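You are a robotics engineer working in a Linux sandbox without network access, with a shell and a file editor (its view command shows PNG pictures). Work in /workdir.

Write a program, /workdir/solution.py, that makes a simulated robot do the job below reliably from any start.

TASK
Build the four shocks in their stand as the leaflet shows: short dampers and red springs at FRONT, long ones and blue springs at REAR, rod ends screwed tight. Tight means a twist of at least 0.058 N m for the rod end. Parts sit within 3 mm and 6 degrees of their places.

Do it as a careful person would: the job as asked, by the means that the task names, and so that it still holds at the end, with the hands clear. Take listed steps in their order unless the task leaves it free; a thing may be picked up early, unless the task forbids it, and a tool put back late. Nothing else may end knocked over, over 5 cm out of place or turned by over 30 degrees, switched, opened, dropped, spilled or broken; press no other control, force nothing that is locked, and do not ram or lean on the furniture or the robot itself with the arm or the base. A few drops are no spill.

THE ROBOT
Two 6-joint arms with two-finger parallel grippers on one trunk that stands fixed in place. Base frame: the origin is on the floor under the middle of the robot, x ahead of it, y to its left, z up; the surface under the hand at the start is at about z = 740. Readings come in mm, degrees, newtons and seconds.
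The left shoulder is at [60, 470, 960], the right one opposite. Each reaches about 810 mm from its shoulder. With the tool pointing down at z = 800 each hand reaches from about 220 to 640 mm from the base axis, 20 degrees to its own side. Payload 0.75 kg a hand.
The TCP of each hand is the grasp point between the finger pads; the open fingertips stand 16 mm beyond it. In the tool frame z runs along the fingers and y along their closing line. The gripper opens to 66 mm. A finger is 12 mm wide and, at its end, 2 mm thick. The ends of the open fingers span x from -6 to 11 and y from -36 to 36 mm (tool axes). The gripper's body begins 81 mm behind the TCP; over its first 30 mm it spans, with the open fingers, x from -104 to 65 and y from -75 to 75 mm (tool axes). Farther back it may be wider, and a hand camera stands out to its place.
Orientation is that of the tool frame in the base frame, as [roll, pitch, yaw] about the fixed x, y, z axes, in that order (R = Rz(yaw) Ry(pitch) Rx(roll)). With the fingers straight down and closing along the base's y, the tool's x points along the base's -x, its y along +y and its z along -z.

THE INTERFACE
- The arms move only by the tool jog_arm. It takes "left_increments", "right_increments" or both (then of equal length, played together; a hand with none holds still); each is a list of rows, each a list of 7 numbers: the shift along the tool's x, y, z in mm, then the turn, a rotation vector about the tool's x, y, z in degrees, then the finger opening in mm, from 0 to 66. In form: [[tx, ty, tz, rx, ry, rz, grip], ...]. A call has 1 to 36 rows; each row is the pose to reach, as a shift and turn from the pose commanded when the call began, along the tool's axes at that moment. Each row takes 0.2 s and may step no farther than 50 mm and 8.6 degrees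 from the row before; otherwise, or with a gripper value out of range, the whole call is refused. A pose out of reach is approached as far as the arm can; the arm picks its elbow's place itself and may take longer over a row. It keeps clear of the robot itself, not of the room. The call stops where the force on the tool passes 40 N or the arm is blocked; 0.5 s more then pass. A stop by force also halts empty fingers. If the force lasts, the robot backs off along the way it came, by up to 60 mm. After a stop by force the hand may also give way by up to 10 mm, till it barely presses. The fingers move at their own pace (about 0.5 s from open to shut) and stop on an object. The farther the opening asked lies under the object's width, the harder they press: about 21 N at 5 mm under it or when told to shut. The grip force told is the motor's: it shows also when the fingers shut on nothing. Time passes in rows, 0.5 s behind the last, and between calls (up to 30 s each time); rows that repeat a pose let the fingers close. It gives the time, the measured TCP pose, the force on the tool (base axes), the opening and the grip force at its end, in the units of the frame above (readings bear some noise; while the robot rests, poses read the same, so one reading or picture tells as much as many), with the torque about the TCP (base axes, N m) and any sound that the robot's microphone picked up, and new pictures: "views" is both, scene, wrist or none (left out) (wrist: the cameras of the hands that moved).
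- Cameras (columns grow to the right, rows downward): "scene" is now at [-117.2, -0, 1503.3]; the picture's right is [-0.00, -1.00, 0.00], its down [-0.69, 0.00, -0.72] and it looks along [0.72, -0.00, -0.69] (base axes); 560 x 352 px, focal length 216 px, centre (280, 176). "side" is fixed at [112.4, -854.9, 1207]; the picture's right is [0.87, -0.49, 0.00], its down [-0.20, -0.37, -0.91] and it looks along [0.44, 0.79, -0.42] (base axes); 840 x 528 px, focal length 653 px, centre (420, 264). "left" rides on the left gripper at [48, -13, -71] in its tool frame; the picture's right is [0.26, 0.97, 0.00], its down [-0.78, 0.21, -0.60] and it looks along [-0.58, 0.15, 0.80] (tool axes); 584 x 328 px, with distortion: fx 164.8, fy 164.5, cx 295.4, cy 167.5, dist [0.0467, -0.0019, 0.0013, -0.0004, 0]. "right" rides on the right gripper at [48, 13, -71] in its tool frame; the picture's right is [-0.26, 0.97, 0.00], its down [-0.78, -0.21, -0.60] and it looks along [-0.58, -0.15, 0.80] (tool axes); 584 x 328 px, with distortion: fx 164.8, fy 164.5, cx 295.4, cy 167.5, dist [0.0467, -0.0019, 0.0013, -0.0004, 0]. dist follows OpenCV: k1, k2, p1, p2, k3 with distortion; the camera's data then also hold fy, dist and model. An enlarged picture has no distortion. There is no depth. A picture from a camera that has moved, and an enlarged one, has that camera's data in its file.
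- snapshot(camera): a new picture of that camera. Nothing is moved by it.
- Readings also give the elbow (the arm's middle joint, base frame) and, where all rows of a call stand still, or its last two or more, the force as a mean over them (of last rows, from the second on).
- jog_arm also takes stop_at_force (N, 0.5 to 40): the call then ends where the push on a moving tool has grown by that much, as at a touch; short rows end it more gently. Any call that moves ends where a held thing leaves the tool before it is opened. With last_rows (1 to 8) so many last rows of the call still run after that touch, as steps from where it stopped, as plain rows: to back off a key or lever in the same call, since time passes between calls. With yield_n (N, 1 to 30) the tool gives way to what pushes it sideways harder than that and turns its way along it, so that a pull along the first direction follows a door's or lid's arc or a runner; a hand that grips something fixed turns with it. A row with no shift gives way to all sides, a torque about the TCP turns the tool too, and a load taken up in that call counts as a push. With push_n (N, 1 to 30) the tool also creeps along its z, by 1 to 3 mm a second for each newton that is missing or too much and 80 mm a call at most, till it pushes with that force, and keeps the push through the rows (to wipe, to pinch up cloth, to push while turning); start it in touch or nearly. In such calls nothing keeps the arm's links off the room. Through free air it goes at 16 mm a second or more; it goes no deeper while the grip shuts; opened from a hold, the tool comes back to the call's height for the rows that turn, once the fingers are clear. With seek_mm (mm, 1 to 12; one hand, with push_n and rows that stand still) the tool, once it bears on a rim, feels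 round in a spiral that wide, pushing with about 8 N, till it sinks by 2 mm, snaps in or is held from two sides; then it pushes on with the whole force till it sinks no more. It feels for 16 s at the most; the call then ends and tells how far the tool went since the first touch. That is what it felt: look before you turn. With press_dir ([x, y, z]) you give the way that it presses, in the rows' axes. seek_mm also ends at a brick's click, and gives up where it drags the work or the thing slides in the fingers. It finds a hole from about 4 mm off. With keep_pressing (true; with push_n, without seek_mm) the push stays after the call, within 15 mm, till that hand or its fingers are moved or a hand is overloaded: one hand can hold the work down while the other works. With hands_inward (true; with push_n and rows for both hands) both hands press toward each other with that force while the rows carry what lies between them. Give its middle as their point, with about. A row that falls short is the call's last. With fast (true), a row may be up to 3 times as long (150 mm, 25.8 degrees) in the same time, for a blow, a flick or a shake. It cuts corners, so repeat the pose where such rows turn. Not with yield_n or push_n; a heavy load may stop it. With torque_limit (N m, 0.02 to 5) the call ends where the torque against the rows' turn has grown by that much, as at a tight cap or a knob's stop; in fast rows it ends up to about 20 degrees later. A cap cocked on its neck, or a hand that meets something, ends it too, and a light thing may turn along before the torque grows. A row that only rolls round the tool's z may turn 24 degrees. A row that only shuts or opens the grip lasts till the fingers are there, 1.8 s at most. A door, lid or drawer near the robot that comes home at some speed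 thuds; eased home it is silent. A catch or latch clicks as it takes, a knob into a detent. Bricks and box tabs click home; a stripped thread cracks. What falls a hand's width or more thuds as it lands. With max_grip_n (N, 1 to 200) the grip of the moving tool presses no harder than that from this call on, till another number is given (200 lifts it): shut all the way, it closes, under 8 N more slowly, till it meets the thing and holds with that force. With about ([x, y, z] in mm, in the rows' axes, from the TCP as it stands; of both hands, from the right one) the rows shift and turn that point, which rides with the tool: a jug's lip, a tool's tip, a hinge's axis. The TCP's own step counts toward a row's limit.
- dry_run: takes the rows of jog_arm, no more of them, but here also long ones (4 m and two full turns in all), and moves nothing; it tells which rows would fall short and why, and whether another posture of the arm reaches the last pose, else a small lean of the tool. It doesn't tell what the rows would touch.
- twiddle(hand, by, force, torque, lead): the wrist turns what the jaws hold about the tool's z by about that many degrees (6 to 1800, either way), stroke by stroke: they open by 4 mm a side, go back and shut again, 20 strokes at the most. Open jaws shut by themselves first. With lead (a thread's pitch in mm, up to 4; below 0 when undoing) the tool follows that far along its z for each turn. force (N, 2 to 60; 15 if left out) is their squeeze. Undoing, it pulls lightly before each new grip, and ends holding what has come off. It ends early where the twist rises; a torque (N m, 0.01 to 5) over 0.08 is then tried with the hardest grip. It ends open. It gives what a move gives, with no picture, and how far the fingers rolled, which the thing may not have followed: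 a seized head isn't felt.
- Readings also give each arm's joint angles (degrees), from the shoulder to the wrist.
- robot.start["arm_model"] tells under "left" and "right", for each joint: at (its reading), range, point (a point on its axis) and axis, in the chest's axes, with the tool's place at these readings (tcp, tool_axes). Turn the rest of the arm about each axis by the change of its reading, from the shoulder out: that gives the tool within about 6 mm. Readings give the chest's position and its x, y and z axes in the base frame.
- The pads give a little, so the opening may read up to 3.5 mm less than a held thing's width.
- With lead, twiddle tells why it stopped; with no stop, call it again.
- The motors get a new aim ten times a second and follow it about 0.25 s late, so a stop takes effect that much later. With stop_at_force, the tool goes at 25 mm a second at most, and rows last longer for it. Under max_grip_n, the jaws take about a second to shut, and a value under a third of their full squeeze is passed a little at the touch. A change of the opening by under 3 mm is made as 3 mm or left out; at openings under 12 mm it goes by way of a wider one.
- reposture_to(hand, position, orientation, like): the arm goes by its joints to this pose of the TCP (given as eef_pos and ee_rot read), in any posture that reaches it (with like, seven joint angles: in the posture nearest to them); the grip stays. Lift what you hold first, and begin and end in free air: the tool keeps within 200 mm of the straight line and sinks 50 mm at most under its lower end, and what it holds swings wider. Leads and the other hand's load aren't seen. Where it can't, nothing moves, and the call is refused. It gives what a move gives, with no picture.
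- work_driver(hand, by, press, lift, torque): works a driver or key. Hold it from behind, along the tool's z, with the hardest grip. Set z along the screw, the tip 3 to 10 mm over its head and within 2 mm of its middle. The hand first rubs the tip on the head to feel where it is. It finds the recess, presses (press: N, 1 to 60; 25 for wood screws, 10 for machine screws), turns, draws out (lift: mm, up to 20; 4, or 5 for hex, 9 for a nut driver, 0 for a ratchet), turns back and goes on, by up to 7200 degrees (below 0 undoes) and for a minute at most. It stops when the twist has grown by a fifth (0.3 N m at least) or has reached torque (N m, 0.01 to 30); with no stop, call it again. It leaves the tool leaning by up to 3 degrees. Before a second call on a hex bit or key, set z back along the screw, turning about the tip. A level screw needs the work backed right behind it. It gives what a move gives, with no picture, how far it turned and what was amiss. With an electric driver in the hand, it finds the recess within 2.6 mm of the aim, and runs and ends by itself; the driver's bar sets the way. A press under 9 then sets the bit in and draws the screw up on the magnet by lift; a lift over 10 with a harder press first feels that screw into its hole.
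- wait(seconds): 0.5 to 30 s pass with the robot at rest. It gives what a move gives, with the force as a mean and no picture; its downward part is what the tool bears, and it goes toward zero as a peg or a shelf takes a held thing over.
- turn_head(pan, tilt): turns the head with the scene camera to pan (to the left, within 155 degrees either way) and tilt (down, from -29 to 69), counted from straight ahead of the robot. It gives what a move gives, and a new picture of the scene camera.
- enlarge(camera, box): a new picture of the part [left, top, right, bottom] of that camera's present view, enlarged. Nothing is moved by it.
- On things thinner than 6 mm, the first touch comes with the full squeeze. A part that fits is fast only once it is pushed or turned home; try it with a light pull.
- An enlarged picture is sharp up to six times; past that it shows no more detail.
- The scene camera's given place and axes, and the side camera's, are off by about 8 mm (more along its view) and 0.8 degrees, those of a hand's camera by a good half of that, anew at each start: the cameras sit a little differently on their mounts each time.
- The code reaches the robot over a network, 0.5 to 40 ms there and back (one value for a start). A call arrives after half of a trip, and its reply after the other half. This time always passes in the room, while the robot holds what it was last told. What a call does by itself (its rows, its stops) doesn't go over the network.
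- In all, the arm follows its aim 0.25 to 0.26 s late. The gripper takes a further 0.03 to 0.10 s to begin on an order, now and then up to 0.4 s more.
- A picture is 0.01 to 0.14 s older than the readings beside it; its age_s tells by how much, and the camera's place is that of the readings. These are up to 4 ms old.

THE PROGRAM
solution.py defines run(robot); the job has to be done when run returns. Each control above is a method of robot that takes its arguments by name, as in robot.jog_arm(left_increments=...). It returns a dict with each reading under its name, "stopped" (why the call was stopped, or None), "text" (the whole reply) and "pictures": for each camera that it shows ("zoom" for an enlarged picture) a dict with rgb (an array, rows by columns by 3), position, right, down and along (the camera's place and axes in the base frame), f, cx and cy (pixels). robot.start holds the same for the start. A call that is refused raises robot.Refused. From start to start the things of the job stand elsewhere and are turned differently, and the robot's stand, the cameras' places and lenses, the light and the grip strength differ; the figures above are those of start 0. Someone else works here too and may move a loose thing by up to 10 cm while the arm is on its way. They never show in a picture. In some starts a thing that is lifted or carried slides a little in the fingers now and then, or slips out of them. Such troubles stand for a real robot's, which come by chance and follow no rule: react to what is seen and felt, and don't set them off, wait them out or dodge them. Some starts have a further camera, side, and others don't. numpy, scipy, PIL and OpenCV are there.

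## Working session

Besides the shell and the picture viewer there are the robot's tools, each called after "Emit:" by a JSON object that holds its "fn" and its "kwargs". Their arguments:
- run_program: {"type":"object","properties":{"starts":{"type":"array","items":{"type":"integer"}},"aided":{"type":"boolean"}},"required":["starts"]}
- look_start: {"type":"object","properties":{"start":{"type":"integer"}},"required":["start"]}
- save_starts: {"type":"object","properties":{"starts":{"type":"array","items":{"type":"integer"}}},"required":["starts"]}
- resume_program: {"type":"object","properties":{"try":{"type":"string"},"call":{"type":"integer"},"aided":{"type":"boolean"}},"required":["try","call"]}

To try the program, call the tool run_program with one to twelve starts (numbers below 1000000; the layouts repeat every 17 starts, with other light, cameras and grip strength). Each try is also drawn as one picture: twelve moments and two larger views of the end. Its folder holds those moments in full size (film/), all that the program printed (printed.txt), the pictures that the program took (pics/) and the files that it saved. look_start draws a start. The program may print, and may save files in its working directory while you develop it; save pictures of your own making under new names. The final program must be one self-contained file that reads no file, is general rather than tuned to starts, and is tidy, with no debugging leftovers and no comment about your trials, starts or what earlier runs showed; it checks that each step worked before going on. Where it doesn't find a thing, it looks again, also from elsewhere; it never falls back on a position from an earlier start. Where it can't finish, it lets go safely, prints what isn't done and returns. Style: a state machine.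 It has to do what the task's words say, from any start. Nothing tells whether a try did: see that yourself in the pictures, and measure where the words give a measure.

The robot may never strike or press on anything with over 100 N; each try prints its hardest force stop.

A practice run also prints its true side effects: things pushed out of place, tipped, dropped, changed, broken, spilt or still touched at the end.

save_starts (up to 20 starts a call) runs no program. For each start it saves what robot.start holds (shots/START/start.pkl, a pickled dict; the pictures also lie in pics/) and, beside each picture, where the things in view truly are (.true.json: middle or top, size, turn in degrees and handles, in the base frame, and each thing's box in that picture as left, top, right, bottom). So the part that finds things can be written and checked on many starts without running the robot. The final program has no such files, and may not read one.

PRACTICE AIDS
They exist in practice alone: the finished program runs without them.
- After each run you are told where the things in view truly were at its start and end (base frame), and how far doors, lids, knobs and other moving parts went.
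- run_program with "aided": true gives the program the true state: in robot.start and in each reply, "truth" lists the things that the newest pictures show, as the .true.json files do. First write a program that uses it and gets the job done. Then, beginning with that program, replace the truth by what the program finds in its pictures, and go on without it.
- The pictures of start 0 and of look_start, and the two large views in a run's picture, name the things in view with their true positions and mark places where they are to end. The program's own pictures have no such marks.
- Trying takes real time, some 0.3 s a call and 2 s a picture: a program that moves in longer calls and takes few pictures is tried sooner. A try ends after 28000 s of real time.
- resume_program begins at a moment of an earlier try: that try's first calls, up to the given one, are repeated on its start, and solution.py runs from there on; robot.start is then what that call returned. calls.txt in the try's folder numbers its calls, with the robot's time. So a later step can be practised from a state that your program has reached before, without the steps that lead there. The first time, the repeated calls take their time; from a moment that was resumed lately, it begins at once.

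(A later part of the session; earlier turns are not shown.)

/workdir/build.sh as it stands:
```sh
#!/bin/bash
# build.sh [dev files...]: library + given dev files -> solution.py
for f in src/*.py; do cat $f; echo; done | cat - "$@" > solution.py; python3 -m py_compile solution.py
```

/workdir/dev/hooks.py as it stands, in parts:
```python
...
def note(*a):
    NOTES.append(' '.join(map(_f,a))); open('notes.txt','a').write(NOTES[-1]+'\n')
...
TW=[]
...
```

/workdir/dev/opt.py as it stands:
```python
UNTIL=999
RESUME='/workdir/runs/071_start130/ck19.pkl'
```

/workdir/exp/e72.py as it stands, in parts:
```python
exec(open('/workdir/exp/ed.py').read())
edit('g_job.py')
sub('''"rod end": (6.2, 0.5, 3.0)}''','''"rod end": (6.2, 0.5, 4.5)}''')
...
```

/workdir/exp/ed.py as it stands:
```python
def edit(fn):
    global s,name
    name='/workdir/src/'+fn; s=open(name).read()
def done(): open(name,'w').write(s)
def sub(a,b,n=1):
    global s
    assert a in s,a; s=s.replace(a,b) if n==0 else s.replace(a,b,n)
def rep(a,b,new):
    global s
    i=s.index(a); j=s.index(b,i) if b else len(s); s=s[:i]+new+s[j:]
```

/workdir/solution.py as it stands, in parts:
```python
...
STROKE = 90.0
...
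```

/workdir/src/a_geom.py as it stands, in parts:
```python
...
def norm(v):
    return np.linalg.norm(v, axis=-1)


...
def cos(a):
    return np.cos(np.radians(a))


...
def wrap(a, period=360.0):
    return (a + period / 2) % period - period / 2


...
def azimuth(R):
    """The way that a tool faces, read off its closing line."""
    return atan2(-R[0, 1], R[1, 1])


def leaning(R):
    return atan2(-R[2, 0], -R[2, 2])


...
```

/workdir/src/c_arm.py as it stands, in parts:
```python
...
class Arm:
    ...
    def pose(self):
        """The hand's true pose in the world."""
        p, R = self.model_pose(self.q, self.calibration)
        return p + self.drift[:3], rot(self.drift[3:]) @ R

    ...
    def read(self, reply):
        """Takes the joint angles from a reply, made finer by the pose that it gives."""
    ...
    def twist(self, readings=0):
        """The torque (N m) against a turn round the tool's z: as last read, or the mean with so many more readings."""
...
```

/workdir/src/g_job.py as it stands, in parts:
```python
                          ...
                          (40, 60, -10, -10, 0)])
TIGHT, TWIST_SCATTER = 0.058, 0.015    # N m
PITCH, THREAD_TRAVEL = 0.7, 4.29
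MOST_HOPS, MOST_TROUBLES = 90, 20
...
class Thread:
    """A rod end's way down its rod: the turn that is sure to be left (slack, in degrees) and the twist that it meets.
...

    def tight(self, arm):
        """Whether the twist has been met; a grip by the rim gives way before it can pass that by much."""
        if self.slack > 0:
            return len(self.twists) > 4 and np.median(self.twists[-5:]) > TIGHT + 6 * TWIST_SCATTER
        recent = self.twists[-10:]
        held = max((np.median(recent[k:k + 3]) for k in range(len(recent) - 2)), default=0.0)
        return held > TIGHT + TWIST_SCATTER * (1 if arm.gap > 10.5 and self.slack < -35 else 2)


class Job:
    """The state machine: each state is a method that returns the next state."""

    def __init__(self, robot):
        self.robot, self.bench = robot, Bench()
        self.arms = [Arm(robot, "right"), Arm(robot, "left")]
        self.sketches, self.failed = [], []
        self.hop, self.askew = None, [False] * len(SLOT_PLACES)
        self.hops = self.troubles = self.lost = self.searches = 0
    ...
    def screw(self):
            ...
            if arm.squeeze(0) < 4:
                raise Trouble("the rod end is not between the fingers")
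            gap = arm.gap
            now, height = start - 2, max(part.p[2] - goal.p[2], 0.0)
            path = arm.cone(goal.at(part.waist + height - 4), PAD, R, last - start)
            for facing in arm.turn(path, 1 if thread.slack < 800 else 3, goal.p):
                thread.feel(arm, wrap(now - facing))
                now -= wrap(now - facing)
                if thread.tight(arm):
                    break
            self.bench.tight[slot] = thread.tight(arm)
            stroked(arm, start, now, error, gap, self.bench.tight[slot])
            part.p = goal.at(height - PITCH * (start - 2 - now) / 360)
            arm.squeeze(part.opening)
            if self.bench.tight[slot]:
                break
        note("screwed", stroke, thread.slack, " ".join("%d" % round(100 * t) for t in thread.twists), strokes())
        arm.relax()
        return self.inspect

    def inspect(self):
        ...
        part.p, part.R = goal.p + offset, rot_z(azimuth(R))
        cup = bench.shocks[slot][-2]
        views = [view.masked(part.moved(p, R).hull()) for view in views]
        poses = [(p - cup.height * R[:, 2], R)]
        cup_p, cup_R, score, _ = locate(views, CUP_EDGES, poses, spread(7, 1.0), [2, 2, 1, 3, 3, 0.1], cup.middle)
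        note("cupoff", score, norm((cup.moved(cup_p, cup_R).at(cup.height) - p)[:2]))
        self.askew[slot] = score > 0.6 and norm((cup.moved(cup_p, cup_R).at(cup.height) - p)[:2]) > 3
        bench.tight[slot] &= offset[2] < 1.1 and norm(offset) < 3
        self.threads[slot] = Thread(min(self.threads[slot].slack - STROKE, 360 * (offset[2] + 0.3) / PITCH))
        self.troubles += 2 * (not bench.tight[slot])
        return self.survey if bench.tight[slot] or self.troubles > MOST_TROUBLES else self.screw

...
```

```bash
cd /workdir && python3 - <<'EOF'
import glob,re
for path in sorted(glob.glob('runs/0[5-8]*_start*/notes.txt')):
    for hop in open(path).read().split('HOP ')[1:]:
        L=hop.split('\n')
        co=[l for l in L if l.startswith('cupoff')]
        sc=[i for i,l in enumerate(L) if l.startswith('screwed')]
        if co and any(float(c.split()[2])>1.5 for c in co):
            print(path.split('/')[1],L[0][:50],co)
            for i in sc: print('    ',L[i][:200]); print('        ',' | '.join(L[i+1].split(' | ')[-2:])[:420])
EOF
python3 exp/e1.py | tail -30 | cut -c1-170
```

```text
158
064_start115 1 L 35 d 1.7 tot 2223 23 g 12.8 12.8 0 -3 -2 1 6 2 5 -1 5 6 7 8 12 24
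064_start119 1 R 25 d 0.56 tot 2345 25 g 14.2 14.2 7 5 4 2 3 4 11 6 9 5 5 8 6 7
070_start125 1 L 30 d 2.5 tot 2230 23 g 13.8 13.8 8 8 10 4 0 2 4 4 7 6 8 8 12 16
078_start145 2 R 45 d 1.4 tot 2242 23 g 12.8 12.8 15 5 4 7 5 13 1 7 5 9 6 6 26 21
079_start141 2 L 25 d 2.6 tot 2190 23 g 12.5 14.0 1 3 -1 0 1 4 1 5 1 8 11 36 37 31
082_start130 0 L 35 d 2.2 tot 2332 24 g 7.5 7.8 11 10 15 19 19 21 16 18 26 24 23 24 28 27
082_start130 1 R 25 d 1.5 tot 2339 24 g 7.5 8.1 15 18 19 20 18 21 23 25 23 26 23 30 29 27
short 72 0 0 0 0 0 -1 0 1 0 1 2 2 4 3 5 5 5 6 7 8 8 8 9 9 11 10
long 78 0 0 0 -1 -1 -1 0 0 1 1 2 2 4 4 5 6 6 7 7 8 8 9 9 9 8 12
L 75 0 0 0 0 0 -1 0 1 1 1 2 2 4 3 4 5 5 6 7 8 8 8 8 9 10 10
R 75 0 0 0 -1 -1 -1 0 0 0 1 2 2 3 4 6 7 6 7 7 8 8 9 9 9 8 12
```

```bash
cd /workdir && for r in 072 073 074 075 076 077 083 084; do echo == $r; grep -E '^(screwed|seated|cupoff|TROUBLE|SOUND|STOP)' runs/${r}_start130/notes.txt | cut -c1-230 | head -8; done; cat dev/t83.py; grep -l "cupoff" runs/*/notes.txt | wc -l; grep -h "^cupoff" runs/*/notes.txt | awk '{print $3}' | sort -n | tail -8
```

```text
== 072
screwed 23 -4.4 -1 0 -3 0 0 0 -2 -2 -1 1 2 0 4 1 3 0 4 6 9 11 7 
seated 0.99 0.87 (-0.6,-0.5,0.4) 0.31
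cupoff 0.82 0.64
== 073
== 074
== 075
== 076
screwed 23 -10.5 9 7 1 0 -1 -3 0 1 -1 -3 1 6 5 5 7 4 5 2 5 6 14 10 
seated 1.00 0.88 (-0.2,-0.6,0.3) 0.31
cupoff 0.89 0.68
== 077
screwed 23 -10.3 0 1 1 -1 -2 -1 -2 -2 -1 -2 0 0 6 4 3 1 2 2 7 8 10 19 
seated 0.96 0.94 (0.1,-0.6,-0.0) 0.20
cupoff 0.90 0.25
== 083
== 084
STOPPED 2537 stopped in row 1 (left hand): the held thing left the tool; the commanded pose is now the measured one ['run', 'screw', '_fl', 'feel', 'twist', 'squeeze']
TROUBLE screw the rod end is not between the fingers
def things(side,p):
    t=DEV['robot'].snapshot(camera=side).get('truth') or []
    return {x['name'].split()[-1][0]:x for x in t if norm(np.array(x['centre'][:2])-p[:2])<15 and x['centre'][2]>800}
_feel=Thread.feel
def _fl(self,arm,turned):
    _feel(self,arm,turned)
    if self.slack<-120:
        T=things(arm.side,DEV['job'].hop.goal.p)
        note('T','%.0f'%(2206-self.slack),'g',arm.gap,'net %.2f'%self.twists[-1],' '.join('%s%d/%d/%d'%(k,x['centre'][2],x['yaw'],x['tilt']) for k,x in T.items()))
Thread.feel=_fl
Thread.tight=lambda self,arm: self.slack<-400
def stroked(A,start,now,error,gap,stopped):
    job=DEV['job']; th=job.threads[job.hop.slot]
    if th.slack>330: return
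    A.relax(); S=[]
    for k in range(56):
        A.shift((0.3 if k<28 else -0.3)*Z+(2*Z if k==0 else -4*Z if k==28 else 0))
        T=things(A.side,job.hop.goal.p)
        if len(T)==4: S.append([[T[n]['centre'][2],*T[n]['foot_top_z']] for n in 'ecsd'])
    S=np.array(S); m=S.mean((0,2)); DEV.setdefault('tw',[]).append((2206-th.slack,S))
    note('Z','%.0f'%(2206-th.slack),len(S),'range',np.ptp(S[:,3,0]),'e-d %.2f e-c %.2f c-s %.2f s-d %.2f'%(m[0]-m[3],m[0]-m[1],m[1]-m[2],m[2]-m[3]),str(T.get('e'))[:400]*int(abs(th.slack+40)<45))
Job.inspect=lambda self: None
60
0.70
0.71
0.72
0.88
0.92
0.96
1.3
1.4grep: runs/073_start130/notes.txt: No such file or directory
grep: runs/074_start130/notes.txt: No such file or directory
grep: runs/075_start130/notes.txt: No such file or directory
```

```bash
cd /workdir && cat dev/t77.py dev/t71.py | cut -c1-220; grep -h '^T' runs/083_start130/notes.txt runs/084_start130/notes.txt | cut -c1-220 | head -30
```

```text
_st=Job.start_thread
def _s(self):
    note('force hooked before', self.hooked())
    nxt=_st.__wrapped__(self) if hasattr(_st,'__wrapped__') else None
    return nxt
def _start(self):
    arm, part, grasp, goal, slot = self.hop[1:6]
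    note('force hooked before', self.hooked())
    arm.relax()
    self.park(self.other(arm))
    eye, pad = goal.at(part.waist + THREAD_TRAVEL), part.seat[0] + part.waist * part.seat[1][:, 2]
    R = arm.pose()[1]
    arm.glide(arm.cone(eye - 5 * Z, pad, R, wrap(azimuth(goal.R @ grasp) - azimuth(R)) - STROKE), dwell=1, free=False)
    self.threads[slot] = Thread(Thread().slack - wrap(azimuth(R) - azimuth(arm.pose()[1])))
    offset = arm.spot(pad) - eye
    note("first", offset, arm.gap)
    note('force hooked after', self.hooked())
    part.p, part.R = goal.p + THREAD_TRAVEL * Z, rot_z(azimuth(arm.pose()[1]))
    self.bench.shocks[slot].append(part)
    arm.squeeze(part.opening)
    arm.held = None
    return self.screw
_start.__name__='start_thread'
Job.start_thread=_start
def _turn(self, path, rows):
    j=DEV['job']; part=j.hop.part; n=DEV['ns']=DEV.get('ns',-1)+1
    mode=(n//2)%4; rows=[1,1,1,3][mode] if n<16 else 1; gain=[0,.5,.8,.7][mode] if n<16 else 0.6
    commands = self.leading(path, 0)[0]; bias=np.zeros(3); eye=part.at(part.waist); out=[]
    for k in range(0, len(commands), rows):
        piece=[self.forward(q) for q,_ in commands[k:k+rows]]
        self.send([(self.inverse(p+bias,R),0) for p,R in piece])
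        offset=self.spot(PAD)-eye; out.append(offset)
        bias=np.clip(bias-gain*np.r_[offset[:2],max(offset[2],0)],-8,8)
        if k+rows>=len(commands) or DEV.get('x'):
            v=self.look(1.01); p,R=self.camera(); t=rotvec(v.R@R.T); true=v.p-p+np.cross(np.radians(t),self.spot(PAD)-p)
            note('S',n,rows,gain,'%.1f'%self.gap,'max',np.abs(out).max(0),'end',offset,'model err',true,'bias',bias)
            if n<2: note('   ',np.array(out)[:,0],np.array(out)[:,1],np.array(out)[:,2])
        yield azimuth(self.pose()[1])
Arm.turn=_turn
TypeError: can't multiply sequence by non-int of type 'numpy.bool'
T 2326 g 0.00 net 0.01 s816/60/7 c847/85/8 d806/-90/8 e866/18/7
T 2333 g 0.00 net -0.00 s816/60/7 c847/85/8 d806/-90/8 e866/19/7
T 2339 g 0.00 net 0.00 s816/60/7 c847/84/8 d806/-90/7 e866/19/7
TROUBLE screw the rod end is not between the fingers
```

```bash
cd /workdir && cut -c1-700 runs/084_start130/notes.txt | tail -22; ls keep; ls runs | sed 's/_.*//' | uniq | tr '\n' ' '
```

```text
reach 3.3
grip 12.6
carried 12.6
watch 82.5 260.0 10.1 0.00
 guide 0.95 (-0.4,-0.1,-0.2)
 guide 0.95 (-0.5,-0.5,-0.0)
gauge 0.78 0.88 (-1.6,-1.3,0.4) (-0.8,-2.5,-4.0)
wide 0.73
depth 2.1 16:(0.1,-0.6,2.1)(1.1,0.5,-2.1)
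first (-1.1,-2.5,0.3) 12.6
Z 1889 56 range 5.0 e-d 60.68 e-c 19.87 c-s 32.01 s-d 8.80 
Z 1979 56 range 3.0 e-d 60.51 e-c 19.70 c-s 32.01 s-d 8.80 
Z 2069 56 range 6.0 e-d 60.43 e-c 19.57 c-s 32.00 s-d 8.87 
Z 2159 56 range 4.0 e-d 60.21 e-c 19.53 c-s 31.98 s-d 8.71 
Z 2249 56 range 4.0 e-d 60.20 e-c 19.46 c-s 31.98 s-d 8.76 {'name': 'rod end', 'centre': [505.0, 32.0, 867.0], 'size': [14.0, 11.0, 25.0], 'yaw': 12.0, 'tilt': 1, 'foot_top_z': [854.0, 880.0]}
STOPPED 2537 stopped in row 1 (left hand): the held thing left the tool; the commanded pose is now the measured one ['run', 'screw', '_fl', 'feel', 'twist', 'squeeze']
T 2326 g 0.00 net 0.01 s816/60/7 c847/85/8 d806/-90/8 e866/18/7
T 2333 g 0.00 net -0.00 s816/60/7 c847/85/8 d806/-90/8 e866/19/7
T 2339 g 0.00 net 0.00 s816/60/7 c847/84/8 d806/-90/7 e866/19/7
Z 2339 46 range 0.00 e-d 60.70 e-c 19.04 c-s 31.68 s-d 9.98 
TROUBLE screw the rod end is not between the fingers
HOP turn 20 e(505,34) L 90/35>0/35#0 c2 @2699
src036
src050
src058
src060
src064
src070
src078
002 003 004 005 006 007 008 009 010 011 012 013 014 015 016 017 018 019 020 021 022 023 024 025 026 027 028 029 030 031 032 033 034 035 036 037 038 040 041 042 043 044 045 046 047 048 049 050 051 052 053 054 055 056 057 058 059 060 061 062 063 064 065 066 067 068 069 070 071 072 073 074 075 076 077 078 079 080 081 082 083 084 085 086 
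```

```bash
cd /workdir && cat > dev/t87.py <<'EOF'
def things(side,p):
    t=DEV['robot'].snapshot(camera=side).get('truth') or []
    return {x['name'].split()[-1][0]:x for x in t if norm(np.array(x['centre'][:2])-p[:2])<15 and x['centre'][2]>800}
def rel(T): return 'e%d c%d s%d d%d'%(T['e']['yaw'],T['c']['yaw'],T['s']['yaw'],T['d']['yaw']) if len(T)>3 else '?'
_feel=Thread.feel; DEV['stage']=[40,-15,-85,-120]
def _fl(self,arm,turned):
    _feel(self,arm,turned)
    if DEV['stage'] and self.slack<DEV['stage'][0]:
        DEV['stage'].pop(0); p=DEV['job'].hop.goal.p; out=[]
        R,by_rim=arm.pose()[1],arm.gap>10.5
        az,g,r=np.reshape(self.idle,(-1,3)).T; w=np.exp(-(wrap(az-azimuth(R))/12)**2)*np.where(g==by_rim,1,.1); zero=w@r/(w.sum()+.5)
        for wait in (0,0,10,30,30):
            if wait: DEV['robot'].wait(seconds=wait)
            out.append('%.3f az%.1f %s'%((arm.twist(11)-zero)/cos(leaning(R)),azimuth(arm.pose()[1]),rel(things(arm.side,p))))
        note('T','%.0f'%(2206-self.slack),'g',arm.gap,'first %.2f'%self.twists[-1],' | '.join(out))
Thread.feel=_fl
Thread.tight=lambda self,arm: self.slack<-120
def _ins(self):
    if DEV.get('once'): return None
    DEV['once']=1; DEV['stage']=[40,-15,-85,-120]; self.bench.tight[self.hop.slot]=True; return self.survey
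Job.inspect=_ins
EOF
./build.sh dev/hooks.py dev/opt.py dev/t87.py
```

```text
(no output)
```

Emit:
{"fn": "resume_program", "kwargs": {"try": "071_start130", "call": 1550, "aided": true}}

```text
start 130: the program ran to its end; ended at 3927 s after 1529 calls; force stops 0; side effects: none; picture: runs/087_start130/film.png
truly, at the start (base frame, mm): short damper middle [614.0, 229.0, 801.0], turned -116.0 degrees; red spring middle [397.0, 123.0, 769.0], turned -67.0 degrees; spring cup middle [607.0, -5.0, 747.0], turned 79.0 degrees; short damper middle [642.0, 321.0, 801.0], turned -109.0 degrees; red spring middle [456.0, 287.0, 769.0], turned -18.0 degrees; spring cup middle [552.0, -263.0, 747.0], turned 71.0 degrees; long damper middle [628.0, 275.0, 809.0], turned -102.0 degrees; blue spring middle [362.0, 68.0, 777.0], turned 1.0 degrees; spring cup middle [581.0, -151.0, 747.0], turned -105.0 degrees; long damper middle [599.0, 183.0, 809.0], turned -95.0 degrees; blue spring middle [432.0, 200.0, 777.0], turned 113.0 degrees; spring cup middle [355.0, -157.0, 747.0], turned -175.0 degrees; rod end middle [561.0, -217.0, 745.0], turned 158.0 degrees; rod end middle [459.0, -273.0, 766.0], turned -81.0 degrees; rod end middle [467.0, -314.0, 766.0], turned -71.0 degrees; rod end middle [475.0, -355.0, 766.0], turned -61.0 degrees
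truly, at the end (base frame, mm): short damper middle [505.0, -22.0, 805.0], turned -91.0 degrees; red spring middle [505.0, 35.0, 814.0], turned 44.0 degrees; spring cup middle [505.0, 34.0, 846.0], turned 74.0 degrees; short damper middle [505.0, 34.0, 805.0], turned -90.0 degrees; red spring middle [505.0, -22.0, 814.0], turned 114.0 degrees; spring cup middle [505.0, -134.0, 862.0], turned 78.0 degrees; long damper middle [505.0, -78.0, 813.0], turned -94.0 degrees; blue spring middle [504.0, -78.0, 822.0], turned -38.0 degrees; spring cup middle [505.0, -22.0, 846.0], turned 165.0 degrees; long damper middle [505.0, -134.0, 813.0], turned -94.0 degrees; blue spring middle [505.0, -134.0, 822.0], turned 60.0 degrees; spring cup middle [505.0, -78.0, 862.0], turned 107.0 degrees; rod end middle [505.0, -22.0, 865.0], turned -163.0 degrees; rod end middle [505.0, -134.0, 881.0], turned -55.0 degrees; rod end middle [505.0, 34.0, 865.0], turned -72.0 degrees; rod end middle [505.0, -78.0, 881.0], turned -54.0 degrees
hops 22 calls 3079 1175 s cpu 26 mem 223 [] [] []
```

```bash
cd /workdir && grep -E '^(T |screwed|TROUBLE|STOP|SOUND|CRASH)' runs/087_start130/notes.txt | cut -c1-300
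```

```text
T 2170 g 12.6 first 0.10 0.091 az-10.4 e80 c73 s45 d-94 | 0.086 az-10.4 e80 c73 s45 d-94 | 0.075 az-10.3 e80 c73 s45 d-94 | 0.053 az-10.4 e80 c73 s45 d-94 | 0.038 az-10.4 e80 c73 s45 d-94
T 2223 g 12.6 first 0.12 0.076 az-63.3 e28 c70 s43 d-95 | 0.043 az-63.3 e28 c70 s43 d-95 | 0.035 az-63.4 e28 c70 s43 d-94 | 0.055 az-63.3 e28 c70 s43 d-94 | 0.058 az-63.4 e28 c70 s43 d-94
T 2293 g 7.2 first 0.13 0.094 az-43.2 e-41 c65 s40 d-96 | 0.067 az-43.2 e-41 c65 s40 d-96 | 0.079 az-43.2 e-42 c65 s40 d-96 | 0.074 az-43.2 e-42 c65 s40 d-95 | 0.078 az-43.3 e-42 c65 s40 d-95
T 2332 g 7.2 first 0.26 0.274 az-82.9 e-79 c61 s37 d-97 | 0.194 az-83.0 e-80 c61 s38 d-96 | 0.109 az-83.1 e-81 c61 s38 d-96 | 0.097 az-83.2 e-82 c61 s38 d-96 | 0.103 az-83.2 e-82 c61 s38 d-96
screwed 24 -126.2 0 -1 2 1 1 2 0 1 3 3 2 5 3 4 10 8 4 8 6 7 7 14 12 9 14 12 14 9 10 23 18 13 18 13 18 19 22 30 28 26 
T 2170 g 12.6 first 0.06 0.029 az79.4 e-11 c174 s117 d-94 | 0.031 az79.4 e-11 c174 s117 d-94 | 0.026 az79.4 e-11 c174 s117 d-94 | 0.039 az79.5 e-10 c175 s117 d-94 | 0.025 az79.4 e-10 c175 s117 d-94
T 2223 g 12.6 first 0.09 0.078 az26.8 e-62 c171 s115 d-95 | 0.051 az26.8 e-62 c171 s115 d-94 | 0.049 az26.8 e-62 c172 s115 d-94 | 0.071 az26.8 e-62 c172 s115 d-94 | 0.071 az26.8 e-62 c172 s115 d-94
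T 2292 g 8.1 first 0.18 0.095 az46.9 e-124 c166 s112 d-96 | 0.063 az46.8 e-125 c166 s112 d-96 | 0.081 az46.8 e-126 c166 s112 d-96 | 0.075 az46.8 e-127 c166 s112 d-95 | 0.078 az46.8 e-128 c166 s112 d-95
T 2332 g 7.8 first 0.22 0.144 az7.4 e-156 c162 s110 d-96 | 0.100 az7.5 e-158 c162 s110 d-96 | 0.096 az7.4 e-162 c161 s110 d-96 | 0.066 az7.3 e-165 c162 s110 d-95 | 0.052 az7.3 e-166 c162 s110 d-95
screwed 24 -125.6 -2 -1 0 0 -2 1 -1 3 0 -1 1 1 4 3 6 7 4 6 8 9 9 9 9 9 7 9 14 11 13 12 12 17 16 18 12 15 13 15 17 22 
```

```bash
cd /workdir && cp -r src keep/src086 && python3 - <<'EOF'
exec(open('/workdir/exp/ed.py').read())
edit('g_job.py')
sub("TIGHT, TWIST_SCATTER = 0.058, 0.015    # N m\n",
"TIGHT = 0.058    # N m\nSNUG, FIRM = 2.5 * TIGHT, 4.8 * TIGHT    # twists at the wrist, which also bears the rod end's rubbing on its cup\n")
rep("    def tight(self, arm):", "class Job:", '''    def twist(self):
        count = 5 if self.slack > 0 else 3
        return np.median(self.twists[-count:]) if len(self.twists) >= count else 0.0


''')
sub('''                if thread.tight(arm):
                    break
            self.bench.tight[slot] = thread.tight(arm)
''','''                slipping = thread.slack < 130 and arm.gap > gap + 0.9 > 12
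                if thread.twist() > FIRM or slipping:
                    break
            self.bench.tight[slot] = thread.twist() > SNUG
''')
sub('''            if self.bench.tight[slot]:
                break
        note("screwed"''','''            if self.bench.tight[slot] or slipping:
                break
        note("screwed"''')
sub('''        self.threads[slot] = Thread(min(self.threads[slot].slack - STROKE, 360 * (offset[2] + 0.3) / PITCH))
''','''        thread = self.threads[slot]
        thread.slack, thread.twists = min(thread.slack - STROKE, 360 * (offset[2] + 0.3) / PITCH), []
''')
done()
EOF
sed -n 18,50p src/g_job.py
cat > dev/t88.py <<'EOF'
_stroked=stroked
def stroked(A,start,now,error,gap,stopped):
    job=DEV['job']; th=job.threads[job.hop.slot]
    if th.slack<0:
        R,by_rim=A.pose()[1],A.gap>10.5; out=[]
        az,g,r=np.reshape(th.idle,(-1,3)).T; w=np.exp(-(wrap(az-azimuth(R))/12)**2)*np.where(g==by_rim,1,.1); zero=w@r/(w.sum()+.5)
        n=len(TW)
        for wait in ((8,30) if stopped else (8,)):
            DEV['robot'].wait(seconds=wait); out.append('%.3f'%((A.twist(11)-zero)/cos(leaning(R))))
        del TW[n:]
        note('REST %.0f'%(2206-th.slack),'g',A.gap,'moving %.2f'%th.twist(),*out)
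    _stroked(A,start,now,error,gap,stopped)
EOF
printf "UNTIL=999\n" > dev/opt.py; ./build.sh dev/hooks.py dev/opt.py dev/t88.py; python3 -c "import ast;ast.parse(open('solution.py').read())"; grep -h "^screwed" -A1 runs/07[89]*/notes.txt | grep -o "^   [-0-9>]* e[0-9.]* g[0-9.]*" | awk '{print substr($3,1,3)}' | sort | uniq -c
```

```text
def station_pose(arm, station):
    x, y, z, facing, lean = station
    return np.array([x, -arm.mirror * y, z], float), attitude(arm.mirror * facing, lean)


class Thread:
    """A rod end's way down its rod: the turn that is sure to be left (slack, in degrees) and the twist that it meets.

    The wrist's friction and binding show as twist too, so strokes well before the end give the readings' zero, and a twist
    counts only where it lasts.
    """

    def __init__(self, slack=360 * THREAD_TRAVEL / PITCH):
        self.slack, self.idle, self.twists = slack, [], []

    def feel(self, arm, turned):
        self.slack -= turned
        R, by_rim = arm.pose()[1], arm.gap > 10.5
        if self.slack > 130:
            self.idle.append((azimuth(R), by_rim, arm.twist()))
            return
        azimuths, grips, readings = np.reshape(self.idle, (-1, 3)).T
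        weights = np.exp(-(wrap(azimuths - azimuth(R)) / 12) ** 2) * np.where(grips == by_rim, 1, 0.1)
        self.twists.append((arm.twist(3) - weights @ readings / (weights.sum() + 0.5)) / cos(leaning(R)))

    def twist(self):
        count = 5 if self.slack > 0 else 3
        return np.median(self.twists[-count:]) if len(self.twists) >= count else 0.0


class Job:
    """The state machine: each state is a method that returns the next state."""
     14 g6.
     45 g7.
      5 g8.
```

Emit:
{"fn": "run_program", "kwargs": {"starts": [152,153,154,155,156,157,158,159]}}

```text
start 152: the program ran to its end; ended at 3650 s after 3126 calls; force stops 0; side effects: none; picture: runs/088_start152/film.png
truly, at the start (base frame, mm): short damper middle [563.0, 230.0, 801.0], turned -110.0 degrees; red spring middle [383.0, 235.0, 769.0], turned -79.0 degrees; spring cup middle [459.0, -351.0, 747.0], turned -62.0 degrees; short damper middle [582.0, 325.0, 801.0], turned -103.0 degrees; red spring middle [500.0, 396.0, 769.0], turned -14.0 degrees; spring cup middle [535.0, -193.0, 747.0], turned -132.0 degrees; long damper middle [572.0, 277.0, 809.0], turned -96.0 degrees; blue spring middle [377.0, 136.0, 777.0], turned 45.0 degrees; spring cup middle [406.0, 7.0, 747.0], turned 88.0 degrees; long damper middle [553.0, 183.0, 809.0], turned -89.0 degrees; blue spring middle [417.0, 189.0, 777.0], turned 112.0 degrees; spring cup middle [710.0, -220.0, 747.0], turned -35.0 degrees; rod end middle [588.0, -82.0, 745.0], turned 66.0 degrees; rod end middle [570.0, -293.0, 766.0], turned -81.0 degrees; rod end middle [578.0, -334.0, 766.0], turned -71.0 degrees; rod end middle [602.0, -371.0, 759.0], turned 120.0 degrees
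truly, at the end (base frame, mm): short damper middle [505.0, 84.0, 805.0], turned -93.0 degrees; red spring middle [505.0, 27.0, 814.0], turned 55.0 degrees; spring cup middle [505.0, 84.0, 846.0], turned 75.0 degrees; short damper middle [505.0, 28.0, 805.0], turned -90.0 degrees; red spring middle [505.0, 84.0, 814.0], turned -68.0 degrees; spring cup middle [505.0, -28.0, 862.0], turned -171.0 degrees; long damper middle [505.0, -28.0, 813.0], turned -94.0 degrees; blue spring middle [505.0, -28.0, 822.0], turned -26.0 degrees; spring cup middle [505.0, -84.0, 862.0], turned 43.0 degrees; long damper middle [505.0, -84.0, 813.0], turned -94.0 degrees; blue spring middle [505.0, -83.0, 822.0], turned 131.0 degrees; spring cup middle [505.0, 30.0, 846.0], turned -36.0 degrees; rod end middle [505.0, 84.0, 865.0], turned 116.0 degrees; rod end middle [505.0, -84.0, 881.0], turned -177.0 degrees; rod end middle [505.0, -28.0, 881.0], turned -175.0 degrees; rod end middle [505.0, 28.0, 865.0], turned -58.0 degrees
hops 23 calls 3126 2145 s cpu 109 mem 303 [] [] []

start 153: the program ran to its end; ended at 3437 s after 2973 calls; force stops 0; side effects: none; picture: runs/088_start153/film.png
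truly, at the start (base frame, mm): short damper middle [596.0, 191.0, 801.0], turned -100.0 degrees; red spring middle [484.0, 224.0, 769.0], turned -122.0 degrees; spring cup middle [481.0, -481.0, 747.0], turned -16.0 degrees; short damper middle [597.0, 287.0, 801.0], turned -93.0 degrees; red spring middle [359.0, 242.0, 769.0], turned -51.0 degrees; spring cup middle [553.0, -75.0, 747.0], turned 103.0 degrees; long damper middle [596.0, 239.0, 809.0], turned -86.0 degrees; blue spring middle [400.0, 164.0, 777.0], turned 67.0 degrees; spring cup middle [305.0, -265.0, 747.0], turned -77.0 degrees; long damper middle [595.0, 143.0, 809.0], turned -79.0 degrees; blue spring middle [509.0, 155.0, 777.0], turned 105.0 degrees; spring cup middle [447.0, -57.0, 747.0], turned -5.0 degrees; rod end middle [545.0, -289.0, 766.0], turned -97.0 degrees; rod end middle [549.0, -331.0, 766.0], turned -87.0 degrees; rod end middle [553.0, -373.0, 766.0], turned -77.0 degrees; rod end middle [578.0, -476.0, 745.0], turned -148.0 degrees
truly, at the end (base frame, mm): short damper middle [505.0, 34.0, 805.0], turned -93.0 degrees; red spring middle [505.0, 33.0, 814.0], turned -130.0 degrees; spring cup middle [505.0, -134.0, 862.0], turned 63.0 degrees; short damper middle [505.0, -22.0, 805.0], turned -93.0 degrees; red spring middle [505.0, -22.0, 814.0], turned 173.0 degrees; spring cup middle [505.0, -78.0, 862.0], turned 117.0 degrees; long damper middle [505.0, -78.0, 813.0], turned -92.0 degrees; blue spring middle [505.0, -78.0, 822.0], turned -21.0 degrees; spring cup middle [505.0, -22.0, 846.0], turned 26.0 degrees; long damper middle [505.0, -134.0, 813.0], turned -92.0 degrees; blue spring middle [505.0, -134.0, 822.0], turned 54.0 degrees; spring cup middle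 [505.0, 34.0, 846.0], turned 44.0 degrees; rod end middle [505.0, -78.0, 881.0], turned 179.0 degrees; rod end middle [505.0, -134.0, 881.0], turned 179.0 degrees; rod end middle [505.0, -22.0, 865.0], turned -177.0 degrees; rod end middle [505.0, 34.0, 865.0], turned -86.0 degrees
hops 21 calls 2973 2041 s cpu 94 mem 315 [] [] []

start 154: the program ran to its end; ended at 3483 s after 2893 calls; force stops 0; side effects: none; picture: runs/088_start154/film.png
truly, at the start (base frame, mm): short damper middle [596.0, 293.0, 801.0], turned -102.0 degrees; red spring middle [441.0, 344.0, 769.0], turned -120.0 degrees; spring cup middle [392.0, -359.0, 747.0], turned -53.0 degrees; short damper middle [600.0, 389.0, 801.0], turned -95.0 degrees; red spring middle [374.0, 322.0, 769.0], turned -57.0 degrees; spring cup middle [597.0, -228.0, 747.0], turned -47.0 degrees; long damper middle [598.0, 341.0, 809.0], turned -88.0 degrees; blue spring middle [344.0, 189.0, 777.0], turned 20.0 degrees; spring cup middle [602.0, 122.0, 747.0], turned -13.0 degrees; long damper middle [594.0, 245.0, 809.0], turned -81.0 degrees; blue spring middle [425.0, 287.0, 777.0], turned -10.0 degrees; spring cup middle [417.0, -38.0, 747.0], turned 115.0 degrees; rod end middle [522.0, -143.0, 766.0], turned -97.0 degrees; rod end middle [526.0, -185.0, 766.0], turned -87.0 degrees; rod end middle [512.0, -223.0, 759.0], turned -139.0 degrees; rod end middle [516.0, -313.0, 745.0], turned 177.0 degrees
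truly, at the end (base frame, mm): short damper middle [505.0, 78.0, 805.0], turned -94.0 degrees; red spring middle [506.0, 133.0, 814.0], turned -98.0 degrees; spring cup middle [505.0, 21.0, 862.0], turned 168.0 degrees; short damper middle [505.0, 134.0, 805.0], turned -94.0 degrees; red spring middle [505.0, 77.0, 814.0], turned 107.0 degrees; spring cup middle [505.0, -34.0, 862.0], turned -46.0 degrees; long damper middle [505.0, 22.0, 813.0], turned -90.0 degrees; blue spring middle [504.0, -34.0, 822.0], turned 51.0 degrees; spring cup middle [505.0, 133.0, 846.0], turned 47.0 degrees; long damper middle [505.0, -34.0, 813.0], turned -94.0 degrees; blue spring middle [506.0, 21.0, 822.0], turned 54.0 degrees; spring cup middle [505.0, 78.0, 846.0], turned -169.0 degrees; rod end middle [505.0, -34.0, 881.0], turned -177.0 degrees; rod end middle [505.0, 22.0, 881.0], turned -153.0 degrees; rod end middle [505.0, 78.0, 865.0], turned -178.0 degrees; rod end middle [505.0, 134.0, 865.0], turned 101.0 degrees
hops 21 calls 2893 2077 s cpu 110 mem 314 [] [] []

start 155: the program ran to its end; ended at 3688 s after 3229 calls; force stops 0; side effects: none; picture: runs/088_start155/film.png
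truly, at the start (base frame, mm): short damper middle [579.0, 208.0, 801.0], turned -92.0 degrees; red spring middle [384.0, 177.0, 769.0], turned -61.0 degrees; spring cup middle [573.0, 73.0, 747.0], turned 161.0 degrees; short damper middle [567.0, 303.0, 801.0], turned -85.0 degrees; red spring middle [529.0, 420.0, 769.0], turned 0.0 degrees; spring cup middle [566.0, -348.0, 747.0], turned 82.0 degrees; long damper middle [573.0, 255.0, 809.0], turned -78.0 degrees; blue spring middle [450.0, 200.0, 777.0], turned 44.0 degrees; spring cup middle [317.0, -309.0, 747.0], turned 107.0 degrees; long damper middle [585.0, 160.0, 809.0], turned -71.0 degrees; blue spring middle [351.0, 360.0, 777.0], turned 151.0 degrees; spring cup middle [449.0, -130.0, 747.0], turned -70.0 degrees; rod end middle [632.0, -136.0, 759.0], turned -139.0 degrees; rod end middle [627.0, -195.0, 766.0], turned -96.0 degrees; rod end middle [624.0, -237.0, 766.0], turned -86.0 degrees; rod end middle [619.0, -311.0, 747.0], turned 170.0 degrees
truly, at the end (base frame, mm): short damper middle [505.0, 134.0, 805.0], turned -90.0 degrees; red spring middle [505.0, 77.0, 814.0], turned -159.0 degrees; spring cup middle [505.0, 22.0, 862.0], turned 143.0 degrees; short damper middle [505.0, 78.0, 805.0], turned -93.0 degrees; red spring middle [504.0, 134.0, 814.0], turned -29.0 degrees; spring cup middle [505.0, -34.0, 862.0], turned 74.0 degrees; long damper middle [505.0, -34.0, 813.0], turned -94.0 degrees; blue spring middle [505.0, 22.0, 822.0], turned 86.0 degrees; spring cup middle [504.0, 134.0, 846.0], turned 179.0 degrees; long damper middle [505.0, 22.0, 813.0], turned -93.0 degrees; blue spring middle [505.0, -34.0, 822.0], turned 5.0 degrees; spring cup middle [505.0, 78.0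, 846.0], turned -13.0 degrees; rod end middle [505.0, 134.0, 865.0], turned -167.0 degrees; rod end middle [505.0, -34.0, 881.0], turned -176.0 degrees; rod end middle [505.0, 78.0, 865.0], turned -78.0 degrees; rod end middle [505.0, 22.0, 881.0], turned 101.0 degrees
Trouble in pick: something is in the way of the blue spring.
hops 26 calls 3229 2197 s cpu 141 mem 341 ['pick something is in the way of the blue spring'] [] []

start 156: the program ran to its end; ended at 3928 s after 3502 calls; force stops 0; side effects: none; picture: runs/088_start156/film.png
truly, at the start (base frame, mm): short damper middle [605.0, 248.0, 801.0], turned -100.0 degrees; red spring middle [645.0, 128.0, 769.0], turned -111.0 degrees; spring cup middle [712.0, -239.0, 747.0], turned 115.0 degrees; short damper middle [606.0, 344.0, 801.0], turned -93.0 degrees; red spring middle [503.0, 310.0, 769.0], turned 16.0 degrees; spring cup middle [496.0, 50.0, 747.0], turned 97.0 degrees; long damper middle [605.0, 296.0, 809.0], turned -86.0 degrees; blue spring middle [425.0, 101.0, 777.0], turned 51.0 degrees; spring cup middle [389.0, -129.0, 747.0], turned 166.0 degrees; long damper middle [604.0, 200.0, 809.0], turned -79.0 degrees; blue spring middle [468.0, 249.0, 777.0], turned 110.0 degrees; spring cup middle [518.0, -366.0, 747.0], turned 93.0 degrees; rod end middle [573.0, -176.0, 766.0], turned -80.0 degrees; rod end middle [597.0, -200.0, 759.0], turned 76.0 degrees; rod end middle [631.0, -299.0, 759.0], turned -52.0 degrees; rod end middle [625.0, -433.0, 745.0], turned 135.0 degrees
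truly, at the end (base frame, mm): short damper middle [555.0, 84.0, 805.0], turned -90.0 degrees; red spring middle [555.0, 85.0, 814.0], turned -61.0 degrees; spring cup middle [555.0, -84.0, 862.0], turned 146.0 degrees; short damper middle [555.0, 28.0, 805.0], turned -94.0 degrees; red spring middle [555.0, 28.0, 814.0], turned 157.0 degrees; spring cup middle [555.0, 84.0, 846.0], turned 116.0 degrees; long damper middle [555.0, -84.0, 813.0], turned -93.0 degrees; blue spring middle [555.0, -84.0, 822.0], turned 56.0 degrees; spring cup middle [555.0, 28.0, 846.0], turned -148.0 degrees; long damper middle [555.0, -28.0, 813.0], turned -92.0 degrees; blue spring middle [555.0, -28.0, 822.0], turned -7.0 degrees; spring cup middle [555.0, -28.0, 862.0], turned -1.0 degrees; rod end middle [555.0, -84.0, 881.0], turned 177.0 degrees; rod end middle [555.0, -28.0, 881.0], turned 5.0 degrees; rod end middle [555.0, 28.0, 865.0], turned -73.0 degrees; rod end middle [555.0, 84.0, 865.0], turned -75.0 degrees
Trouble in grip: the fingers did not close on the rod end.
hops 28 calls 3502 2311 s cpu 143 mem 358 ['grip the fingers did not close on the rod end'] [] []

start 157: the program ran to its end; ended at 1156 s after 1160 calls; force stops 0; side effects: none; picture: runs/088_start157/film.png
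truly, at the start (base frame, mm): short damper middle [558.0, 305.0, 801.0], turned -107.0 degrees; red spring middle [455.0, 241.0, 769.0], turned -96.0 degrees; spring cup middle [752.0, -324.0, 747.0], turned -158.0 degrees; short damper middle [571.0, 400.0, 801.0], turned -100.0 degrees; red spring middle [446.0, 366.0, 769.0], turned -53.0 degrees; spring cup middle [408.0, -44.0, 747.0], turned 144.0 degrees; long damper middle [564.0, 353.0, 809.0], turned -93.0 degrees; blue spring middle [376.0, 173.0, 777.0], turned 156.0 degrees; spring cup middle [561.0, 25.0, 747.0], turned -175.0 degrees; long damper middle [551.0, 257.0, 809.0], turned -86.0 degrees; blue spring middle [437.0, 304.0, 777.0], turned 113.0 degrees; spring cup middle [582.0, -346.0, 747.0], turned -107.0 degrees; rod end middle [577.0, -62.0, 745.0], turned 161.0 degrees; rod end middle [576.0, -85.0, 745.0], turned -108.0 degrees; rod end middle [509.0, -242.0, 766.0], turned -52.0 degrees; rod end middle [530.0, -278.0, 766.0], turned -42.0 degrees
truly, at the end (base frame, mm): short damper middle [505.0, 134.0, 805.0], turned -90.0 degrees; red spring middle [505.0, 135.0, 814.0], turned -97.0 degrees; spring cup middle [814.0, -338.0, 747.0], turned -166.0 degrees; short damper middle [505.0, 78.0, 805.0], turned -90.0 degrees; red spring middle [505.0, 77.0, 814.0], turned -1.0 degrees; spring cup middle [506.0, 134.0, 846.0], turned 160.0 degrees; long damper middle [505.0, 22.0, 813.0], turned -90.0 degrees; blue spring middle [505.0, 22.0, 822.0], turned 3.0 degrees; spring cup middle [505.0, 78.0, 846.0], turned 135.0 degrees; long damper middle [505.0, -34.0, 813.0], turned -89.0 degrees; blue spring middle [505.0, -34.0, 822.0], turned -7.0 degrees; spring cup middle [505.0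, -34.0, 862.0], turned -37.0 degrees; rod end middle [577.0, -62.0, 745.0], turned 161.0 degrees; rod end middle [355.0, -211.0, 745.0], turned 42.0 degrees; rod end middle [509.0, -242.0, 766.0], turned -52.0 degrees; rod end middle [530.0, -278.0, 766.0], turned -42.0 degrees
Trouble in pick: the cup is not where it was.
Not done: shock 1 from the front lacks its rod end.
Not done: shock 2 from the front lacks its rod end.
Not done: shock 3 from the front lacks its cup, rod end.
Not done: shock 4 from the front lacks its rod end.
hops 18 calls 1160 708 s cpu 108 mem 345 ['pick the cup is not where it was'] [] []

start 158: the program ran to its end; ended at 3467 s after 2971 calls; force stops 0; side effects: none; picture: runs/088_start158/film.png
truly, at the start (base frame, mm): short damper middle [585.0, 357.0, 801.0], turned -91.0 degrees; red spring middle [439.0, 236.0, 769.0], turned 78.0 degrees; spring cup middle [498.0, -60.0, 747.0], turned 93.0 degrees; short damper middle [572.0, 452.0, 801.0], turned -84.0 degrees; red spring middle [377.0, 372.0, 769.0], turned -39.0 degrees; spring cup middle [476.0, -146.0, 747.0], turned 128.0 degrees; long damper middle [578.0, 405.0, 809.0], turned -77.0 degrees; blue spring middle [391.0, 185.0, 777.0], turned 170.0 degrees; spring cup middle [326.0, 25.0, 747.0], turned 74.0 degrees; long damper middle [591.0, 310.0, 809.0], turned -70.0 degrees; blue spring middle [471.0, 394.0, 777.0], turned 84.0 degrees; spring cup middle [409.0, 54.0, 747.0], turned 172.0 degrees; rod end middle [586.0, -134.0, 766.0], turned -98.0 degrees; rod end middle [589.0, -176.0, 766.0], turned -88.0 degrees; rod end middle [592.0, -218.0, 766.0], turned -78.0 degrees; rod end middle [595.0, -260.0, 766.0], turned -68.0 degrees
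truly, at the end (base frame, mm): short damper middle [505.0, 184.0, 805.0], turned -94.0 degrees; red spring middle [505.0, 184.0, 814.0], turned 81.0 degrees; spring cup middle [505.0, 16.0, 862.0], turned 32.0 degrees; short damper middle [505.0, 128.0, 805.0], turned -94.0 degrees; red spring middle [505.0, 128.0, 814.0], turned 48.0 degrees; spring cup middle [505.0, 184.0, 846.0], turned 135.0 degrees; long damper middle [505.0, 16.0, 813.0], turned -94.0 degrees; blue spring middle [506.0, 72.0, 822.0], turned -145.0 degrees; spring cup middle [505.0, 128.0, 846.0], turned 118.0 degrees; long damper middle [505.0, 72.0, 813.0], turned -93.0 degrees; blue spring middle [506.0, 16.0, 822.0], turned -164.0 degrees; spring cup middle [505.0, 72.0, 862.0], turned -145.0 degrees; rod end middle [505.0, 16.0, 881.0], turned -157.0 degrees; rod end middle [505.0, 184.0, 865.0], turned -79.0 degrees; rod end middle [505.0, 128.0, 865.0], turned -79.0 degrees; rod end middle [505.0, 72.0, 881.0], turned -85.0 degrees
hops 21 calls 2971 2038 s cpu 82 mem 302 [] [] []

start 159: the program ran to its end; ended at 3864 s after 3165 calls; force stops 0; side effects: none; picture: runs/088_start159/film.png
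truly, at the start (base frame, mm): short damper middle [586.0, 290.0, 801.0], turned -98.0 degrees; red spring middle [507.0, 216.0, 769.0], turned -60.0 degrees; spring cup middle [445.0, 44.0, 747.0], turned -109.0 degrees; short damper middle [585.0, 386.0, 801.0], turned -91.0 degrees; red spring middle [505.0, 410.0, 769.0], turned 6.0 degrees; spring cup middle [571.0, -100.0, 747.0], turned 92.0 degrees; long damper middle [586.0, 338.0, 809.0], turned -84.0 degrees; blue spring middle [566.0, 143.0, 777.0], turned 72.0 degrees; spring cup middle [502.0, -365.0, 747.0], turned -138.0 degrees; long damper middle [587.0, 242.0, 809.0], turned -77.0 degrees; blue spring middle [556.0, 187.0, 777.0], turned 96.0 degrees; spring cup middle [561.0, -223.0, 747.0], turned 30.0 degrees; rod end middle [575.0, -165.0, 745.0], turned -156.0 degrees; rod end middle [712.0, -204.0, 759.0], turned -8.0 degrees; rod end middle [692.0, -248.0, 766.0], turned -120.0 degrees; rod end middle [574.0, -355.0, 745.0], turned 47.0 degrees
truly, at the end (base frame, mm): short damper middle [505.0, 84.0, 805.0], turned -90.0 degrees; red spring middle [505.0, 84.0, 814.0], turned -33.0 degrees; spring cup middle [505.0, -28.0, 862.0], turned -101.0 degrees; short damper middle [505.0, 28.0, 805.0], turned -91.0 degrees; red spring middle [505.0, 28.0, 814.0], turned 115.0 degrees; spring cup middle [505.0, 83.0, 846.0], turned 87.0 degrees; long damper middle [505.0, -28.0, 813.0], turned -93.0 degrees; blue spring middle [505.0, -28.0, 822.0], turned 114.0 degrees; spring cup middle [505.0, 27.0, 846.0], turned -41.0 degrees; long damper middle [505.0, -84.0, 813.0], turned -93.0 degrees; blue spring middle [505.0, -84.0, 822.0], turned 166.0 degrees; spring cup middle [505.0, -84.0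, 862.0], turned 39.0 degrees; rod end middle [505.0, 84.0, 865.0], turned 111.0 degrees; rod end middle [505.0, 28.0, 865.0], turned -74.0 degrees; rod end middle [505.0, -84.0, 881.0], turned -4.0 degrees; rod end middle [505.0, -28.0, 881.0], turned 92.0 degrees
hops 26 calls 3165 2315 s cpu 139 mem 316 [] [] []
```

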